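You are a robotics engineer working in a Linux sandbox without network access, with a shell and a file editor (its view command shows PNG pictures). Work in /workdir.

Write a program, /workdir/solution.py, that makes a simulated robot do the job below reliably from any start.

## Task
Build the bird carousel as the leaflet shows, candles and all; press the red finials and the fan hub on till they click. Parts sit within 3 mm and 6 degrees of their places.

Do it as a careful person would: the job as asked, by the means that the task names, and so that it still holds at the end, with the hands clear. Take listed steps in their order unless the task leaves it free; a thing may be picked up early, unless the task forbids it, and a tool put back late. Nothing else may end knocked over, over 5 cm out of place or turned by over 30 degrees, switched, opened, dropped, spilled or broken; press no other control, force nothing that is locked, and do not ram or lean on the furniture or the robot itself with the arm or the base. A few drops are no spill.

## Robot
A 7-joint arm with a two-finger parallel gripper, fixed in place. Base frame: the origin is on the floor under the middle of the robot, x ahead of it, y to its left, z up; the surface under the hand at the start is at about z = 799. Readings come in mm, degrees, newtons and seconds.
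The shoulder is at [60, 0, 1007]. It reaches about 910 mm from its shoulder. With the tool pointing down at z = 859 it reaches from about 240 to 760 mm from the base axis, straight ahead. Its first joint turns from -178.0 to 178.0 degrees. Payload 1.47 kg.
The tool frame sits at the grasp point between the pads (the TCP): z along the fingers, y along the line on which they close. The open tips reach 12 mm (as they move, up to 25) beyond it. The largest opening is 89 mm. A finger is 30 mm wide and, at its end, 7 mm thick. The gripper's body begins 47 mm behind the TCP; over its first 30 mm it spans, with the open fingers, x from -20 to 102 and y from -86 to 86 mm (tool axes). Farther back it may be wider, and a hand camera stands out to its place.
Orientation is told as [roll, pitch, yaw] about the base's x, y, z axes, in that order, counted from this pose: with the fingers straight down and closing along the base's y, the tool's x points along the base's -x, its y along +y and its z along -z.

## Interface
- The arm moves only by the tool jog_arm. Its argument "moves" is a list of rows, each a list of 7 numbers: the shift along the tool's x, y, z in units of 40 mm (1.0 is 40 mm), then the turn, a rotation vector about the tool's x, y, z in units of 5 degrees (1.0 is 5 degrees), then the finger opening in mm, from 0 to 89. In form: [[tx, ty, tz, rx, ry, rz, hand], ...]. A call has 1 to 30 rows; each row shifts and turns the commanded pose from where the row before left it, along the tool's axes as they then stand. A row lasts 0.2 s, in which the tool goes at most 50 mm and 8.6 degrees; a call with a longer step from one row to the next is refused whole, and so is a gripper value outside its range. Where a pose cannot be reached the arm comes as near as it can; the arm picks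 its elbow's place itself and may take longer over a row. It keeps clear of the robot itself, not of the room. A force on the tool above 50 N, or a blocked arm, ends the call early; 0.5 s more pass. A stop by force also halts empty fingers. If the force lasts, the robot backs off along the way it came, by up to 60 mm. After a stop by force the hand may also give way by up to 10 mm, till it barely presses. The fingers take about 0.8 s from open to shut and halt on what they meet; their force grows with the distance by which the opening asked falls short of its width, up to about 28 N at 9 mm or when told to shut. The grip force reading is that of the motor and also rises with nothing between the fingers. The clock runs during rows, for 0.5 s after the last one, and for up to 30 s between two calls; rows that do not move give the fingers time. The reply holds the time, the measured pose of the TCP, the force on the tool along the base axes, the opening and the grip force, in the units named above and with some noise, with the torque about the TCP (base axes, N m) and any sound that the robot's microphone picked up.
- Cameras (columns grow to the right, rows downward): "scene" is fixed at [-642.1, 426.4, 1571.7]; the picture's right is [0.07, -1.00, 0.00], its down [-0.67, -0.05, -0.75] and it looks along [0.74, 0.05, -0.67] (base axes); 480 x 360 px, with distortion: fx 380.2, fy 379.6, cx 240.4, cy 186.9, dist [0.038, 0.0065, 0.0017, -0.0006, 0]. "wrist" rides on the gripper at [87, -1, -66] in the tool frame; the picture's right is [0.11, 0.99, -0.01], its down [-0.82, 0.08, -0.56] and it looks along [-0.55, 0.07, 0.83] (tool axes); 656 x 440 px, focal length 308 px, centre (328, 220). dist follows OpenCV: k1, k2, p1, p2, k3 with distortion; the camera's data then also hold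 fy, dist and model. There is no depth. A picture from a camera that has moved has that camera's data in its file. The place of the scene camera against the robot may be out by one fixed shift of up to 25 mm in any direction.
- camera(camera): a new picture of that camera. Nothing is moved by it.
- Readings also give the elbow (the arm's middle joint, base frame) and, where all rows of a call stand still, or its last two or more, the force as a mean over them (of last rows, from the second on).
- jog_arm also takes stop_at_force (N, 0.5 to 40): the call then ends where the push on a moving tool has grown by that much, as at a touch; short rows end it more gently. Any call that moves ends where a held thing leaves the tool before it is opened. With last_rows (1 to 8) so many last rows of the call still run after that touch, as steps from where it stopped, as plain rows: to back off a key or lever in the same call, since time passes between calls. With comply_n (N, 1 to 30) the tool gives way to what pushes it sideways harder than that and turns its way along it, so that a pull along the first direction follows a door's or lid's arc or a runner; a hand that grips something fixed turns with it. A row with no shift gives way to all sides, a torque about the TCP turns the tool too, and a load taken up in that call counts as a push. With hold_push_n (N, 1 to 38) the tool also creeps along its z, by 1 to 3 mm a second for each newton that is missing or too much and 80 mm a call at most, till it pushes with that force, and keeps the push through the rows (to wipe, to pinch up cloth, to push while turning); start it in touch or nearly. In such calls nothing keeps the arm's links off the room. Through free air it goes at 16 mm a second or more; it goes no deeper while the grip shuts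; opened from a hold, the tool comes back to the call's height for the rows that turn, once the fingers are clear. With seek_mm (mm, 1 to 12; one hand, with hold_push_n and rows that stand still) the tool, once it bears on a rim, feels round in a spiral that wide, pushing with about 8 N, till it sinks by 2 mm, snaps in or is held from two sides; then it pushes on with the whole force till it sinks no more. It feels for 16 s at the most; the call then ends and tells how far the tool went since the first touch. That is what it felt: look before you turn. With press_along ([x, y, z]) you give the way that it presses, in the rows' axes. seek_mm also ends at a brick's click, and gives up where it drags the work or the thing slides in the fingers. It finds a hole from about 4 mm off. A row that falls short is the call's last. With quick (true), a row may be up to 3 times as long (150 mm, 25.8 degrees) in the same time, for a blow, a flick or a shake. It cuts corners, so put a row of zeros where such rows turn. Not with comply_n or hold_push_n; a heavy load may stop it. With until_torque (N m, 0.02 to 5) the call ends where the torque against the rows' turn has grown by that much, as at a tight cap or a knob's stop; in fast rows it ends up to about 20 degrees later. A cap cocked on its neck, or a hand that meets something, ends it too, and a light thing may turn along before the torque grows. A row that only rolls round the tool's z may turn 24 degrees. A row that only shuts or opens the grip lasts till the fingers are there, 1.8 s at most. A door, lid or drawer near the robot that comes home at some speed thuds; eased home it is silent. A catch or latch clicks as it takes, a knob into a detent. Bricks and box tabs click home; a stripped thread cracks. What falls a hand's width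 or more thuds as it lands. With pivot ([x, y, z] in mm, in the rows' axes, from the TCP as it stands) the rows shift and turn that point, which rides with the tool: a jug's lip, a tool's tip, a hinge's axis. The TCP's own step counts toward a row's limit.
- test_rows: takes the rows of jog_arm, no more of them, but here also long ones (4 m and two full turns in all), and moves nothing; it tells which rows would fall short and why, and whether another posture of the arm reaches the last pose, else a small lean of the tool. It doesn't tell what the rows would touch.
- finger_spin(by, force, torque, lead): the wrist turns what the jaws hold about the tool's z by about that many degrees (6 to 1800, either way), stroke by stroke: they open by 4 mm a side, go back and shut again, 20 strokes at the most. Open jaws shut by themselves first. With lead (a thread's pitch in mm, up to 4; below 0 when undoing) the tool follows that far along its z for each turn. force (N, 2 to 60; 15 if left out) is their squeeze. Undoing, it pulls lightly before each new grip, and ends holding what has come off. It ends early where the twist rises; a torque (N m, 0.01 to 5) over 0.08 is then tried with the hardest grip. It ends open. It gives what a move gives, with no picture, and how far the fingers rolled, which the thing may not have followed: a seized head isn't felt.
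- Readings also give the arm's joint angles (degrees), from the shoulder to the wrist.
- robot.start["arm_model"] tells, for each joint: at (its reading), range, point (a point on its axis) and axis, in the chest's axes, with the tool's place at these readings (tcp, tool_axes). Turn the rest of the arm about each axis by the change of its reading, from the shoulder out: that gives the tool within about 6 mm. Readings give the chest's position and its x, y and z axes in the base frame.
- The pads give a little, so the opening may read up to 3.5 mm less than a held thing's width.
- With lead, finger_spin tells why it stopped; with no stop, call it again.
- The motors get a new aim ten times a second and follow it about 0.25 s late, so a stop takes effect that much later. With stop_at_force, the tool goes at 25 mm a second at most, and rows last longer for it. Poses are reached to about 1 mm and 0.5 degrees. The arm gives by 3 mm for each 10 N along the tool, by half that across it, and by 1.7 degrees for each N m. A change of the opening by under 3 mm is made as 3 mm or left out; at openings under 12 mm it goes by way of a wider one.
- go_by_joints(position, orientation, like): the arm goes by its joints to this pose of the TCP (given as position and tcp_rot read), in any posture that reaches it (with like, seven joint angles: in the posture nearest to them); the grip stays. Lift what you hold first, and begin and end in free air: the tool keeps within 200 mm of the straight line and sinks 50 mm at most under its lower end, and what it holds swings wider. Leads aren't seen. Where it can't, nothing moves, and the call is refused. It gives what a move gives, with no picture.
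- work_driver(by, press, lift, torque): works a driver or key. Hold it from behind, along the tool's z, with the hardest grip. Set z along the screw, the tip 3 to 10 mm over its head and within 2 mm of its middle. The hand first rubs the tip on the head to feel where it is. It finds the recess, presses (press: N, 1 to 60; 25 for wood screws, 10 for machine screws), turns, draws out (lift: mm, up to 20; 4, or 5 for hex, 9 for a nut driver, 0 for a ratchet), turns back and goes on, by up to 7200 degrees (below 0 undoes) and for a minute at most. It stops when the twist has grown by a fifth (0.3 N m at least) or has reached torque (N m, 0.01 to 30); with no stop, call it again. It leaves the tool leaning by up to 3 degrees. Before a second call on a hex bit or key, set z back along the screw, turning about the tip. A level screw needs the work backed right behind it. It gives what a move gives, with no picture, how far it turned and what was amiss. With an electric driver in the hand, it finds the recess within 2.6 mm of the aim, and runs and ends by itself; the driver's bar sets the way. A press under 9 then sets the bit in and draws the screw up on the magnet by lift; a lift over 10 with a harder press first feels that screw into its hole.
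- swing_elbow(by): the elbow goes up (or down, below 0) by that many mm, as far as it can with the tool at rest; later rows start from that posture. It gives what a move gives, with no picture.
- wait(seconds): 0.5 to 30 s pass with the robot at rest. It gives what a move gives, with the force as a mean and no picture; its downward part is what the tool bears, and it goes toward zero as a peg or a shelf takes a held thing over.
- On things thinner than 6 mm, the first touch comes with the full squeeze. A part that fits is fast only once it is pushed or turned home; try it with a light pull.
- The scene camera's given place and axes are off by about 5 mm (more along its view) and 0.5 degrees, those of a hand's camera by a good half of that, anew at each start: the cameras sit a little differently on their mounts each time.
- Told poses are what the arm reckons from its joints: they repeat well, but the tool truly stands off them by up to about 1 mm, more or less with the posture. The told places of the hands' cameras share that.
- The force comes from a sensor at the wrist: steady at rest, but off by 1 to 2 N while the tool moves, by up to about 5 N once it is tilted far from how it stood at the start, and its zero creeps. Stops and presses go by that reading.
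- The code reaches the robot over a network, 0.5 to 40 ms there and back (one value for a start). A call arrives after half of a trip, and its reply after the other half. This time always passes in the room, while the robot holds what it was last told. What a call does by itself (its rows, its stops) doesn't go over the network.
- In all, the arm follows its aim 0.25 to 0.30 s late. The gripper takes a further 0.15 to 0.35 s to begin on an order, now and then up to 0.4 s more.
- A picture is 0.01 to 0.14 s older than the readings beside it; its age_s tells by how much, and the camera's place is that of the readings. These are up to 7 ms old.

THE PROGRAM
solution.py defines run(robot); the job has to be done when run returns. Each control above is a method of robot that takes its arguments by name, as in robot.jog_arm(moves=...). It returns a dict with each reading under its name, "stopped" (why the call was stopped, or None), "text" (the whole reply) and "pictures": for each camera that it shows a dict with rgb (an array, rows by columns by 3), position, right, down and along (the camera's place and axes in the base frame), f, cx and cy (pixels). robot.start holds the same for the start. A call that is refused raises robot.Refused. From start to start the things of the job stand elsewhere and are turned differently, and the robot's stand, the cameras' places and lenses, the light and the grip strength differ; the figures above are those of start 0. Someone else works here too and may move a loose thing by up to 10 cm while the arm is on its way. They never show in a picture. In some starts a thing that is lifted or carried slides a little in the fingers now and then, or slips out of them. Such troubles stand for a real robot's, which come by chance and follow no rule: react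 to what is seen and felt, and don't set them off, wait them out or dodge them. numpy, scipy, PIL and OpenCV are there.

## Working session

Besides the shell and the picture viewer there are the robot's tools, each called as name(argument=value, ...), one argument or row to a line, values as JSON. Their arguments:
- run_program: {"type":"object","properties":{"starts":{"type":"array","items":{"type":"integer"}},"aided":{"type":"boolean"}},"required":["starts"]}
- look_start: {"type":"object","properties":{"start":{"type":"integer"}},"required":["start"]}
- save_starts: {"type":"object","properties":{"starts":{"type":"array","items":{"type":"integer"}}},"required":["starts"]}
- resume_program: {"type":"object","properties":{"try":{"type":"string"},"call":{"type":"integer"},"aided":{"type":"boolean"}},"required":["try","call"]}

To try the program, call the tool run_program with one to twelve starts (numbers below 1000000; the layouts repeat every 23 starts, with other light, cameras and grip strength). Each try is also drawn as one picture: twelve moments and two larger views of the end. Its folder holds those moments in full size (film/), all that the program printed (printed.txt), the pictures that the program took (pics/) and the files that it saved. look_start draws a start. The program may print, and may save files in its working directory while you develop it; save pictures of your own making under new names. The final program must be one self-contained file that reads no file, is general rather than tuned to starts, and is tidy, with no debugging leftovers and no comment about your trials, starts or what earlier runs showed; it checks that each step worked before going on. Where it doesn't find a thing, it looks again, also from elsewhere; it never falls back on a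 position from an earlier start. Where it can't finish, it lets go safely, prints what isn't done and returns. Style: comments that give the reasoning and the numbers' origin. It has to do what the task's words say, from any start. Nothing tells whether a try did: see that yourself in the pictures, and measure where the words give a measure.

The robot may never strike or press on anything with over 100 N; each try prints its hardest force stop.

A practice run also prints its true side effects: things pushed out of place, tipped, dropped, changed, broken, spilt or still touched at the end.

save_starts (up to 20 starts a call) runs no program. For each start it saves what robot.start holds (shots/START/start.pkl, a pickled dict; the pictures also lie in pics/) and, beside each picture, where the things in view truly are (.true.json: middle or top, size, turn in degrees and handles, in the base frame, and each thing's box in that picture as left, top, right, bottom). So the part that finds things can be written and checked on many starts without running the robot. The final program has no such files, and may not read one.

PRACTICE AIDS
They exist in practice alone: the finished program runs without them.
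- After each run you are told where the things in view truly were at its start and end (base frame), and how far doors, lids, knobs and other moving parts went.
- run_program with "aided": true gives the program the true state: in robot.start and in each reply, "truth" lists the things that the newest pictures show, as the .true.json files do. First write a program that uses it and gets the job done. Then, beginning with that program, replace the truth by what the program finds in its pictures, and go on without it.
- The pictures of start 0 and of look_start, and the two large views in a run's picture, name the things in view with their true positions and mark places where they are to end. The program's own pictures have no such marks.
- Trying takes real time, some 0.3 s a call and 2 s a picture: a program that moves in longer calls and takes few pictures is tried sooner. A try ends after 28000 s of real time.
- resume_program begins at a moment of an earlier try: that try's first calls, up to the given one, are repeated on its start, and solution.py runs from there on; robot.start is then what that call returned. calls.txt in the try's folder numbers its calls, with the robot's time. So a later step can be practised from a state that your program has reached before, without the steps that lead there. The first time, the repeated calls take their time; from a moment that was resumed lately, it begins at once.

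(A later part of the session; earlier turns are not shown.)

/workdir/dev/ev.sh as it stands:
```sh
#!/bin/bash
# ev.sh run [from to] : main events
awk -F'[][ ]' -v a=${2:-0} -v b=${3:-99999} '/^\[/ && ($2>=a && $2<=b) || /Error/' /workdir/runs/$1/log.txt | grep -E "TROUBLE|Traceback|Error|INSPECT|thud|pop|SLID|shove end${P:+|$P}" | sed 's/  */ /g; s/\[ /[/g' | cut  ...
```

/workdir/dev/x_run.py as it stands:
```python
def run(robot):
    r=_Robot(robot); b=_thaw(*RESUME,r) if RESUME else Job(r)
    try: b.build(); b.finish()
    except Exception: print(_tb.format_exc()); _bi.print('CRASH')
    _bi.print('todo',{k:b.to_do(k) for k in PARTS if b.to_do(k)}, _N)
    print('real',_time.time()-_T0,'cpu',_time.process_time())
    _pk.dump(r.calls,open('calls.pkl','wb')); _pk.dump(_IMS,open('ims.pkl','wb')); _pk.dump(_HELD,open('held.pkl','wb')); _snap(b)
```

run_program(
  starts=[13,14,15,16,17,18],
  aided=true,
)

```text
start 13: the program ran to its end; ended at 1178 s after 748 calls; force stops 0; side effects: none; picture: runs/036_start13/film.png
truly, at the start (base frame, mm): carousel turntable middle [487.0, 207.0, 883.0], turned 29.0 degrees; little blue bird middle [600.0, 262.0, 821.0], turned 167.0 degrees; little blue bird middle [591.0, -98.0, 821.0], turned 58.0 degrees; turned pillar middle [548.0, 142.0, 871.0], turned 177.0 degrees; turned pillar middle [570.0, 99.0, 871.0], turned 48.0 degrees; bridge bar middle [515.0, -10.0, 807.0], turned 126.0 degrees; fan vane middle [55.0, 463.0, 823.0], turned 122.0 degrees; fan vane middle [117.0, 502.0, 823.0], turned 122.0 degrees; fan vane middle [178.0, 541.0, 823.0], turned 122.0 degrees; fan vane middle [117.0, 367.0, 823.0], turned -58.0 degrees; fan vane middle [178.0, 406.0, 823.0], turned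 -58.0 degrees; fan vane middle [256.0, 468.0, 823.0], turned 74.0 degrees; little red candle middle [505.0, 120.0, 835.0], turned 145.0 degrees; little red candle middle [527.0, 77.0, 835.0], turned -2.0 degrees; little red candle middle [549.0, 34.0, 835.0], turned 132.0 degrees; little red candle middle [592.0, 56.0, 835.0], turned -65.0 degrees
truly, at the end (base frame, mm): carousel turntable middle [315.0, 284.0, 897.0], turned 138.0 degrees; little blue bird middle [335.0, 306.0, 865.0], turned 139.0 degrees; little blue bird middle [296.0, 262.0, 865.0], turned -42.0 degrees; turned pillar middle [264.0, 323.0, 885.0], turned -56.0 degrees; turned pillar middle [366.0, 244.0, 885.0], turned 81.0 degrees; bridge bar middle [315.0, 284.0, 934.0], turned 142.0 degrees; fan vane middle [263.0, 271.0, 979.0], turned -167.0 degrees; fan vane middle [367.0, 296.0, 979.0], turned 13.0 degrees; fan vane middle [352.0, 245.0, 980.0], turned -47.0 degrees; fan vane middle [300.0, 232.0, 980.0], turned -107.0 degrees; fan vane middle [279.0, 323.0, 979.0], turned 133.0 degrees; fan vane middle [330.0, 335.0, 980.0], turned 73.0 degrees; little red candle middle [312.0, 350.0, 849.0], turned 48.0 degrees; little red candle middle [318.0, 217.0, 849.0], turned 67.0 degrees; little red candle middle [380.0, 298.0, 849.0], turned -56.0 degrees; little red candle middle [250.0, 269.0, 849.0], turned -176.0 degrees
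todo {} [748, 1178.3]

start 14: the program ran to its end; ended at 2228 s after 1354 calls; force stops 0; side effects: none; picture: runs/036_start14/film.png
truly, at the start (base frame, mm): carousel turntable middle [673.0, -17.0, 881.0], turned -92.0 degrees; little blue bird middle [516.0, 154.0, 824.0], turned -93.0 degrees; little blue bird middle [559.0, 387.0, 824.0], turned 157.0 degrees; turned pillar middle [593.0, 245.0, 874.0], turned -21.0 degrees; turned pillar middle [632.0, 214.0, 874.0], turned 4.0 degrees; bridge bar middle [456.0, 119.0, 809.0], turned -54.0 degrees; fan vane middle [110.0, 554.0, 825.0], turned 127.0 degrees; fan vane middle [256.0, 343.0, 810.0], turned -63.0 degrees; fan vane middle [227.0, 643.0, 825.0], turned 127.0 degrees; fan vane middle [180.0, 461.0, 825.0], turned -53.0 degrees; fan vane middle [239.0, 506.0, 825.0], turned -53.0 degrees; fan vane middle [319.0, 546.0, 820.0], turned 91.0 degrees; little red candle middle [563.0, 206.0, 838.0], turned 73.0 degrees; little red candle middle [601.0, 176.0, 838.0], turned 124.0 degrees; little red candle middle [640.0, 145.0, 838.0], turned 168.0 degrees; little red candle middle [670.0, 184.0, 838.0], turned -48.0 degrees
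truly, at the end (base frame, mm): carousel turntable middle [422.0, 408.0, 900.0], turned 101.0 degrees; little blue bird middle [393.0, 402.0, 868.0], turned -77.0 degrees; little blue bird middle [450.0, 415.0, 868.0], turned 99.0 degrees; turned pillar middle [403.0, 471.0, 888.0], turned 138.0 degrees; turned pillar middle [441.0, 346.0, 888.0], turned -130.0 degrees; bridge bar middle [422.0, 409.0, 938.0], turned -73.0 degrees; fan vane middle [433.0, 355.0, 984.0], turned -79.0 degrees; fan vane middle [381.0, 372.0, 984.0], turned -139.0 degrees; fan vane middle [462.0, 444.0, 984.0], turned 41.0 degrees; fan vane middle [473.0, 391.0, 984.0], turned -19.0 degrees; fan vane middle [411.0, 462.0, 984.0], turned 101.0 degrees; fan vane middle [370.0, 426.0, 984.0], turned 161.0 degrees; little red candle middle [359.0, 435.0, 852.0], turned 73.0 degrees; little red candle middle [458.0, 465.0, 854.0], turned -51.0 degrees; little red candle middle [385.0, 352.0, 852.0], turned -106.0 degrees; red finial middle [441.0, 346.0, 956.0], turned -43.0 degrees
todo {} [1354, 2227.8]

start 15: the program ran to its end; ended at 1353 s after 917 calls; force stops 0; side effects: none; picture: runs/036_start15/film.png
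truly, at the start (base frame, mm): carousel turntable middle [464.0, 354.0, 877.0], turned -43.0 degrees; little blue bird middle [425.0, 450.0, 820.0], turned 110.0 degrees; little blue bird middle [679.0, 228.0, 820.0], turned 59.0 degrees; turned pillar middle [534.0, 310.0, 866.0], turned -32.0 degrees; turned pillar middle [564.0, 276.0, 866.0], turned -18.0 degrees; bridge bar middle [354.0, 213.0, 806.0], turned -42.0 degrees; fan vane middle [70.0, 554.0, 821.0], turned 134.0 degrees; fan vane middle [119.0, 601.0, 821.0], turned 135.0 degrees; fan vane middle [175.0, 667.0, 818.0], turned 175.0 degrees; fan vane middle [144.0, 468.0, 819.0], turned 3.0 degrees; fan vane middle [193.0, 525.0, 821.0], turned -46.0 degrees; fan vane middle [280.0, 602.0, 807.0], turned -115.0 degrees; little red candle middle [500.0, 280.0, 832.0], turned -163.0 degrees; little red candle middle [530.0, 246.0, 832.0], turned 61.0 degrees; little red candle middle [560.0, 212.0, 832.0], turned -144.0 degrees; little red candle middle [594.0, 242.0, 832.0], turned -112.0 degrees
truly, at the end (base frame, mm): carousel turntable middle [287.0, 396.0, 890.0], turned 111.0 degrees; little blue bird middle [262.0, 386.0, 860.0], turned -69.0 degrees; little blue bird middle [313.0, 406.0, 860.0], turned 111.0 degrees; turned pillar middle [309.0, 340.0, 879.0], turned 118.0 degrees; turned pillar middle [265.0, 452.0, 879.0], turned 99.0 degrees; bridge bar middle [287.0, 396.0, 925.0], turned 111.0 degrees; fan vane middle [337.0, 389.0, 967.0], turned -8.0 degrees; fan vane middle [238.0, 403.0, 967.0], turned 172.0 degrees; fan vane middle [305.0, 349.0, 967.0], turned -68.0 degrees; fan vane middle [256.0, 357.0, 967.0], turned -128.0 degrees; fan vane middle [318.0, 435.0, 967.0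], turned 52.0 degrees; fan vane middle [268.0, 442.0, 967.0], turned 112.0 degrees; little red candle middle [257.0, 341.0, 846.0], turned -97.0 degrees; little red candle middle [317.0, 450.0, 846.0], turned -95.0 degrees; little red candle middle [228.0, 415.0, 846.0], turned 132.0 degrees; little red candle middle [346.0, 376.0, 847.0], turned -105.0 degrees
todo {} [917, 1353.2]

start 16: the program ran to its end; ended at 1741 s after 1101 calls; force stops 0; side effects: none; picture: runs/036_start16/film.png
truly, at the start (base frame, mm): carousel turntable middle [469.0, 150.0, 894.0], turned 9.0 degrees; little blue bird middle [451.0, 14.0, 829.0], turned 104.0 degrees; little blue bird middle [694.0, 186.0, 829.0], turned -107.0 degrees; turned pillar middle [535.0, 85.0, 881.0], turned -88.0 degrees; turned pillar middle [559.0, 41.0, 881.0], turned -153.0 degrees; bridge bar middle [631.0, -127.0, 815.0], turned 53.0 degrees; fan vane middle [104.0, 320.0, 816.0], turned -63.0 degrees; fan vane middle [152.0, 451.0, 831.0], turned 134.0 degrees; fan vane middle [196.0, 536.0, 816.0], turned 33.0 degrees; fan vane middle [182.0, 313.0, 831.0], turned -46.0 degrees; fan vane middle [236.0, 366.0, 831.0], turned -46.0 degrees; fan vane middle [290.0, 418.0, 831.0], turned -46.0 degrees; little red candle middle [491.0, 60.0, 844.0], turned -142.0 degrees; little red candle middle [515.0, 16.0, 844.0], turned -40.0 degrees; little red candle middle [540.0, -28.0, 844.0], turned 153.0 degrees; little red candle middle [584.0, -3.0, 844.0], turned -2.0 degrees
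truly, at the end (base frame, mm): carousel turntable middle [352.0, 263.0, 908.0], turned 134.0 degrees; little blue bird middle [331.0, 241.0, 875.0], turned -46.0 degrees; little blue bird middle [374.0, 284.0, 875.0], turned 134.0 degrees; turned pillar middle [305.0, 310.0, 896.0], turned -57.0 degrees; turned pillar middle [400.0, 215.0, 896.0], turned 29.0 degrees; bridge bar middle [352.0, 263.0, 947.0], turned -45.0 degrees; fan vane middle [406.0, 276.0, 995.0], turned 14.0 degrees; fan vane middle [336.0, 209.0, 995.0], turned -106.0 degrees; fan vane middle [298.0, 250.0, 995.0], turned -166.0 degrees; fan vane middle [314.0, 303.0, 995.0], turned 134.0 degrees; fan vane middle [391.0, 222.0, 995.0], turned -46.0 degrees; fan vane middle [368.0, 316.0, 995.0], turned 74.0 degrees; little red candle middle [358.0, 332.0, 858.0], turned 64.0 degrees; little red candle middle [422.0, 269.0, 858.0], turned 90.0 degrees; little red candle middle [346.0, 194.0, 858.0], turned 170.0 degrees; little red candle middle [283.0, 257.0, 858.0], turned -152.0 degrees
todo {} [1101, 1741.0]

start 17: the program ran to its end; ended at 1233 s after 856 calls; force stops 0; side effects: none; picture: runs/036_start17/film.png
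truly, at the start (base frame, mm): carousel turntable middle [607.0, 321.0, 872.0], turned -53.0 degrees; little blue bird middle [452.0, 80.0, 816.0], turned 141.0 degrees; little blue bird middle [333.0, 445.0, 816.0], turned -39.0 degrees; turned pillar middle [503.0, 267.0, 865.0], turned 129.0 degrees; turned pillar middle [547.0, 246.0, 865.0], turned 108.0 degrees; bridge bar middle [348.0, 143.0, 802.0], turned -50.0 degrees; fan vane middle [-42.0, 457.0, 803.0], turned 64.0 degrees; fan vane middle [47.0, 504.0, 818.0], turned 145.0 degrees; fan vane middle [89.0, 562.0, 818.0], turned 145.0 degrees; fan vane middle [108.0, 306.0, 803.0], turned -49.0 degrees; fan vane middle [140.0, 438.0, 818.0], turned -35.0 degrees; fan vane middle [259.0, 513.0, 803.0], turned -44.0 degrees; little red candle middle [483.0, 224.0, 829.0], turned 65.0 degrees; little red candle middle [526.0, 203.0, 829.0], turned 37.0 degrees; little red candle middle [569.0, 183.0, 829.0], turned -32.0 degrees; little red candle middle [590.0, 226.0, 829.0], turned 46.0 degrees
truly, at the end (base frame, mm): carousel turntable middle [259.0, 320.0, 891.0], turned -39.0 degrees; little blue bird middle [241.0, 298.0, 859.0], turned -42.0 degrees; little blue bird middle [277.0, 343.0, 859.0], turned 141.0 degrees; turned pillar middle [206.0, 356.0, 879.0], turned 114.0 degrees; turned pillar middle [312.0, 285.0, 879.0], turned -126.0 degrees; bridge bar middle [259.0, 321.0, 928.0], turned 146.0 degrees; fan vane middle [299.0, 285.0, 972.0], turned -42.0 degrees; fan vane middle [309.0, 337.0, 972.0], turned 18.0 degrees; fan vane middle [248.0, 268.0, 972.0], turned -102.0 degrees; fan vane middle [209.0, 304.0, 972.0], turned -162.0 degrees; fan vane middle [270.0, 372.0, 972.0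], turned 78.0 degrees; fan vane middle [219.0, 355.0, 972.0], turned 138.0 degrees; little red candle middle [322.0, 339.0, 843.0], turned 178.0 degrees; little red candle middle [266.0, 255.0, 843.0], turned 73.0 degrees; little red candle middle [196.0, 303.0, 843.0], turned -126.0 degrees; little red candle middle [252.0, 386.0, 843.0], turned -171.0 degrees
todo {} [856, 1233.2]

start 18: the program ran to its end; ended at 1136 s after 743 calls; force stops 0; side effects: none; picture: runs/036_start18/film.png
truly, at the start (base frame, mm): carousel turntable middle [634.0, 277.0, 877.0], turned -47.0 degrees; little blue bird middle [603.0, -16.0, 819.0], turned 111.0 degrees; little blue bird middle [511.0, 5.0, 819.0], turned 162.0 degrees; turned pillar middle [575.0, 209.0, 870.0], turned -173.0 degrees; turned pillar middle [599.0, 165.0, 870.0], turned 7.0 degrees; bridge bar middle [716.0, 57.0, 805.0], turned 51.0 degrees; fan vane middle [66.0, 539.0, 821.0], turned 126.0 degrees; fan vane middle [125.0, 583.0, 821.0], turned 126.0 degrees; fan vane middle [206.0, 629.0, 821.0], turned -171.0 degrees; fan vane middle [135.0, 445.0, 821.0], turned -54.0 degrees; fan vane middle [194.0, 489.0, 821.0], turned -54.0 degrees; fan vane middle [324.0, 534.0, 806.0], turned -151.0 degrees; little red candle middle [532.0, 185.0, 833.0], turned 158.0 degrees; little red candle middle [555.0, 142.0, 833.0], turned 11.0 degrees; little red candle middle [578.0, 98.0, 833.0], turned -63.0 degrees; little red candle middle [622.0, 121.0, 833.0], turned 92.0 degrees
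truly, at the end (base frame, mm): carousel turntable middle [335.0, 387.0, 897.0], turned 113.0 degrees; little blue bird middle [362.0, 398.0, 864.0], turned 112.0 degrees; little blue bird middle [307.0, 375.0, 864.0], turned -63.0 degrees; turned pillar middle [359.0, 325.0, 884.0], turned -80.0 degrees; turned pillar middle [310.0, 448.0, 884.0], turned 133.0 degrees; bridge bar middle [335.0, 387.0, 935.0], turned -68.0 degrees; fan vane middle [280.0, 394.0, 981.0], turned 173.0 degrees; fan vane middle [314.0, 437.0, 981.0], turned 113.0 degrees; fan vane middle [368.0, 430.0, 981.0], turned 53.0 degrees; fan vane middle [356.0, 336.0, 981.0], turned -67.0 degrees; fan vane middle [389.0, 380.0, 981.0], turned -7.0 degrees; fan vane middle [302.0, 343.0, 981.0], turned -127.0 degrees; little red candle middle [270.0, 408.0, 848.0], turned 110.0 degrees; little red candle middle [366.0, 447.0, 848.0], turned -130.0 degrees; little red candle middle [303.0, 327.0, 849.0], turned 56.0 degrees; red finial middle [359.0, 325.0, 952.0], turned -84.0 degrees
todo {} [743, 1136.1]
```

```bash
cd /workdir && for s in 13 14 15 16 17 18; do echo == $s; dev/ev.sh 036_start$s | cut -c1-100 | head -16; done
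```

```text
== 13
[223 394s] INSPECT []
[344 580s] INSPECT []
[747 1171s] INSPECT []
== 14
[141 236s] held bird m 0.64 gap 16.8 foot [-2.34 3.19 0.5 ] r [-5.68 -5.32 5. ] SLID
[245 415s] INSPECT []
[362 599s] INSPECT []
[423 697s] TROUBLE the fingers did not close on a bridge as they should
[431 708s] TROUBLE a bridge is not where it was
[467 755s] TROUBLE stopped in row 5: the held thing left the tool; the commanded pose is now the mea
[696 1092s] held vane m 0.56 gap 10.4 foot [-1.98 11.41 3.01] r [-35.69 -4.59 -1.59] SLID
[703 1099s] held vane m 0.74 gap 10.0 foot [2.51 0.19 -1.2 ] r [0.58 3.38 0.23] SLID
[841 1311s] held vane m 0.70 gap 10.0 foot [1.45 0.15 0.22] r [-0.56 3.16 0.03] SLID
[868 1358s] TROUBLE a hub is not where it was
[1235 2042s] held vane m 0.64 gap 11.6 foot [-2.16 -7.23 2.53] r [20.56 -0.22 13.88] SLID
[1242 2052s] held vane m 0.69 gap 11.2 foot [1.72 -3.01 -3.93] r [4.76 -0.28 3.79] SLID
[1242 2052s] TROUBLE a hub is not where it was
[1353 2222s] INSPECT []
== 15
[230 400s] INSPECT []
[347 575s] INSPECT []
[359 595s] TROUBLE the held thing left the tool; the commanded pose is now the measured one
[500 770s] held bridge m 0.91 gap 20.7 foot [-0.64 0.01 7.45] r [0. -5.77 0.03] SLID
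[852 1258s] held vane m 0.79 gap 9.2 foot [2.5 -0.38 -1.17] r [-0.32 5.12 0.05] SLID
[916 1346s] INSPECT []
== 16
[188 303s] INSPECT []
[305 474s] INSPECT []
[722 1099s] held vane m 0.70 gap 10.4 foot [0.62 0.63 1.06] r [-0.67 3.02 0.19] SLID
[838 1274s] shove end [-8.42 13.9 0.58] [-1. -1. -1.1]
[874 1344s] shove end [-12.47 20.71 1.08] [-1. -1.1 -0.4]
[909 1411s] shove end [-14.65 24.64 0.73] [-0.4 -3. 1.4]
[944 1482s] shove end [-9.49 17.14 0.83] [-0.9 -1.6 -1.1]
[979 1552s] shove end [-12.44 20.37 1.13] [-0.5 -1.2 -0.4]
[1100 1734s] INSPECT []
== 17
[129 186s] TROUBLE a bird did not stay in its place
[242 380s] INSPECT []
[360 554s] INSPECT []
[623 908s] held vane m 0.44 gap 10.1 foot [-3.65 10.1 2.77] r [-27.15 -3.96 -17.01] SLID
[632 920s] held vane m 0.52 gap 10.1 foot [-3.15 -0.21 0.52] r [-0.15 -5.73 -0.17] SLID
[639 928s] held vane m 0.63 gap 10.1 foot [6.57 0.28 -2.38] r [-0.44 7.66 -0.31] SLID
[687 990s] held vane m 0.59 gap 10.1 foot [-0.97 0.36 0.19] r [-0.81 -3.97 0.03] SLID
[694 998s] held vane m 0.73 gap 10.1 foot [0.99 -0.21 -0.76] r [0.59 3.84 -0.24] SLID
[730 1046s] held vane m 0.55 gap 10.1 foot [-2.08 11.58 1.56] r [-35.93 -4.73 -1.53] SLID
[855 1226s] INSPECT []
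== 18
[183 342s] held bird m 0.65 gap 17.2 foot [0.77 1.26 -0.32] r [-0.61 1.15 7.22] SLID
[216 382s] INSPECT []
[340 563s] INSPECT ['bird']
[742 1128s] INSPECT []
```

```bash
cd /workdir; P='took|search v|(refit|confirm) hub' W=110 dev/ev.sh 036_start14 860 1340 | cut -c1-95; echo; P='search v|shove d' dev/ev.sh 036_start16 800 1010 | cut -c1-90; echo; P='took|held b|seated|lower' dev/ev.sh 036_start17 85 175 | grep -v refit_held | cut -c1-120
```

```text
[861 1347s] took vane gap 10.0 width 9.9 off [0.57 -0.42 0.41]
[868 1358s] refit hub m 0.33 d [0.11 0.25 -0.02] r [-0. 0. -0.07] -> [421.67 408.72 965.34] z[-
[868 1358s] refit hub m 0.33 d [0.02 0.31 -0. ] r [0. -0. -0.11] -> [421.58 408.79 965.35] z[-0
[868 1358s] TROUBLE a hub is not where it was
[889 1416s] search vane r60 1.9s ['0.76 [615. 14. 814.] t79']
[929 1463s] search vane r30 1.8s ['0.78 [615. 14. 815.] t79']
[937 1504s] took vane gap 13.2 width 12.5 off [0.14 0.31 -0.24]
[971 1544s] search vane r60 1.9s ['0.68 [653. 6. 815.] t79']
[983 1557s] search vane r30 1.9s ['0.71 [653. 6. 815.] t79']
[991 1599s] took vane gap 13.2 width 12.5 off [0.55 0.94 0.41]
[1019 1635s] search vane r60 2.6s ['0.74 [632. 16. 814.] t79']
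[1031 1646s] search vane r30 1.9s ['0.74 [631. 16. 815.] t79']
[1040 1693s] took vane gap 13.2 width 12.5 off [-0.31 0.4 0.06]
[1072 1732s] search vane r60 2.0s ['0.76 [629. 25. 815.] t79']
[1084 1747s] search vane r30 2.0s ['0.74 [628. 25. 814.] t79']
[1092 1790s] took vane gap 13.6 width 12.5 off [-0.59 -0.04 -0.02]
[1120 1824s] search vane r60 2.0s ['0.70 [641. 8. 815.] t79']
[1132 1836s] search vane r30 2.0s ['0.74 [641. 8. 815.] t79']
[1142 1879s] took vane gap 13.6 width 12.5 off [-0.91 0.89 -0.2 ]
[1170 1915s] search vane r60 2.1s ['0.80 [636. 25. 810.] t38']
[1182 1928s] search vane r30 2.0s ['0.78 [636. 25. 811.] t37']
[1190 1950s] took vane gap 16.0 width 15.3 off [0.45 0.13 -0.53]
[1213 2011s] search vane r60 1.9s ['0.82 [620. 19. 810.] t37']
[1225 2021s] search vane r30 1.8s ['0.83 [620. 18. 810.] t37']
[1233 2040s] took vane gap 11.6 width 15.3 off [0.6 0.38 -2.18]
[1235 2042s] held vane m 0.64 gap 11.6 foot [-2.16 -7.23 2.53] r [20.56 -0.22 13.88] SLID
[1242 2052s] held vane m 0.69 gap 11.2 foot [1.72 -3.01 -3.93] r [4.76 -0.28 3.79] SLID
[1242 2052s] refit hub m 0.68 d [0.18 0.18 -0.06] r [-0.06 -0.01 0.02] -> [421.89 408.71 965.18
[1242 2052s] confirm hub m 0.00 d [0. -0. 0.] r [-0. 0. -0.] -> [421.89 408.71 965.18] z[-0. -0
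[1242 2052s] TROUBLE a hub is not where it was
[1263 2113s] search vane r60 2.0s ['0.75 [620. 22. 810.] t37']
[1302 2154s] search vane r30 2.0s ['0.74 [620. 22. 810.] t37']
[1310 2172s] took vane gap 10.4 width 9.9 off [0.99 0.49 0.52]
[1322 2184s] refit hub m 0.80 d [0.05 0.08 -0.15] r [-0.03 0.02 -0.39] -> [421.85 408.46 964.65
[1322 2184s] confirm hub m 0.58 d [-0.09 0.06 -0.01] r [0.01 0.01 -0.01] -> [421.75 408.52 964.
[1322 2184s] refit hub m 0.80 d [-0.06 -0.02 -0.11] r [-0.03 0.01 0.01] -> [421.79 408.44 964.5
[1322 2184s] confirm hub m 0.56 d [-0.08 0.06 -0.01] r [0.01 0.01 -0.01] -> [421.7 408.5 964.53
[1340 2207s] refit hub m 0.79 d [-0.26 -0.11 0. ] r [0. 0.02 -0.05] -> [421.56 408.45 964.69] z

[830 1234s] search vane r30 1.9s ['0.77 [104. 319. 817.] t35']
[837 1272s] shove down [-0.22 0.2 -0.12] [-20. 34.64 0. ]
[838 1274s] shove end [-8.42 13.9 0.58] [-1. -1. -1.1]
[854 1291s] search vane r70 2.0s ['0.78 [101. 325. 817.] t32']
[866 1304s] search vane r30 1.8s ['0.75 [101. 324. 817.] t33']
[873 1341s] shove down [0.03 0.81 0.38] [-20. 34.64 0. ]
[874 1344s] shove end [-12.47 20.71 1.08] [-1. -1.1 -0.4]
[889 1358s] search vane r70 1.9s ['0.76 [99. 328. 817.] t32']
[901 1369s] search vane r30 1.9s ['0.81 [99. 328. 817.] t33']
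[908 1408s] shove down [-0.35 -0.26 -0.07] [-20. 34.64 0. ]
[909 1411s] shove end [-14.65 24.64 0.73] [-0.4 -3. 1.4]
[924 1427s] search vane r70 2.6s ['0.83 [93. 335. 817.] t32']
[936 1441s] search vane r30 1.8s ['0.80 [93. 335. 817.] t32']
[943 1480s] shove down [-0.19 0.14 0.43] [-10. 17.32 0. ]
[944 1482s] shove end [-9.49 17.14 0.83] [-0.9 -1.6 -1.1]
[959 1498s] search vane r70 2.8s ['0.75 [91. 338. 817.] t33']
[971 1510s] search vane r30 2.1s ['0.74 [91. 339. 817.] t33']
[978 1550s] shove down [-0.24 -0.03 -0.07] [-10. 17.32 0. ]
[979 1552s] shove end [-12.44 20.37 1.13] [-0.5 -1.2 -0.4]
[994 1568s] search vane r70 2.9s ['0.82 [86. 347. 817.] t29']
[1006 1581s] search vane r30 2.1s ['0.75 [85. 347. 817.] t29']

[87 118s] seated turntable [0.31 -0.29 0.09] [0.15 0.01 -1.31]
[95 138s] took bird gap 16.8 width 16.7 off [0.08 -0.46 1.46]
[97 140s] held bird m 0.65 gap 16.8 foot [-0.22 0.31 0.18] r [-0.1 -0.25 0.68] 
[104 148s] held bird m 0.65 gap 16.8 foot [-0.02 0.15 -0.02] r [-0.4 -0.15 -0.59] 
[106 154s] lower bird 0 [0. 0.] before [0.33 0.05 11.89] after [1.23 -0.55 -0.11] entry 9.3 False
[116 167s] seated bird [-0.74 -0.1 0.06] [-0.1 -0.53 5.23]
[121 176s] seated bird [-0.71 -0.19 0.12] [-0.22 -0.5 5.19]
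[125 181s] seated bird [-0.65 -0.21 0.17] [-0.33 -0.6 4.95]
[129 186s] seated bird [-0.55 -0.2 0.16] [-0.3 -0.56 5.49]
[129 186s] TROUBLE a bird did not stay in its place
[138 206s] took bird gap 16.8 width 16.7 off [-1.1 -0.25 0.34]
[140 208s] held bird m 0.65 gap 16.8 foot [0.2 0.39 -0.25] r [-0.48 0.26 0.06] 
[147 216s] held bird m 0.61 gap 16.8 foot [0.06 -0.17 0. ] r [0.35 0.19 -0.11] 
[150 223s] lower bird 0 [0. 0.] before [0.01 0.27 12.53] after [0.11 0.07 -0.17] entry 9.3 False
[160 234s] seated bird [0.91 0.22 -0.07] [-0.15 0.16 1.09]
[171 278s] took bird gap 43.7 width 43.6 off [-0.15 -0.47 -0.1 ]
[173 280s] held bird m 0.76 gap 43.7 foot [0.53 0.36 -0.09] r [-0.17 0.49 0.02] 
```

```bash
cd /workdir && ls src dev && wc -l src/*.py && cat dev/build.sh dev/mk.sh
```

```text
dev:
build.sh
calls.py
common.py
crops.py
ed.py
ev.sh
held.py
hooks.py
ims.py
kin0.py
lg.sh
lib0.py
m_base.py
m_parts.py
m_parts2.py
measure.py
mk.sh
mk1.sh
mkjobs.py
mont.py
pic.sh
t_clutter.py
t_fallen.py
t_find.py
t_plan.py
t_plan0.py
t_push.py
t_why.py
thaw.py
tr.py
x_diag.py
x_lib.py
x_one.py
x_run.py
x_survey.py

src:
a_geom.py
b_kit.py
c_vision.py
d_find.py
e_arm.py
f_plan.py
g_bench.py
h_job.py
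   216 src/a_geom.py
   152 src/b_kit.py
   265 src/c_vision.py
   241 src/d_find.py
   180 src/e_arm.py
   209 src/f_plan.py
   404 src/g_bench.py
   466 src/h_job.py
  2133 total
#!/bin/bash
# usage: build.sh [extra dev files...]   (none = final)
cd /workdir; cat src/*.py "$@" > solution.py; python3 -m py_compile solution.py; wc -l solution.py
#!/bin/bash
# mk.sh [try call]  -> dev build, optionally resuming from a snapshot
cd /workdir; if [ -n "$1" ]; then echo "RESUME=('/workdir/runs/$1',$2)"; else echo RESUME=None; fi > tmp/res.py
dev/build.sh dev/hooks.py tmp/res.py dev/x_run.py
```

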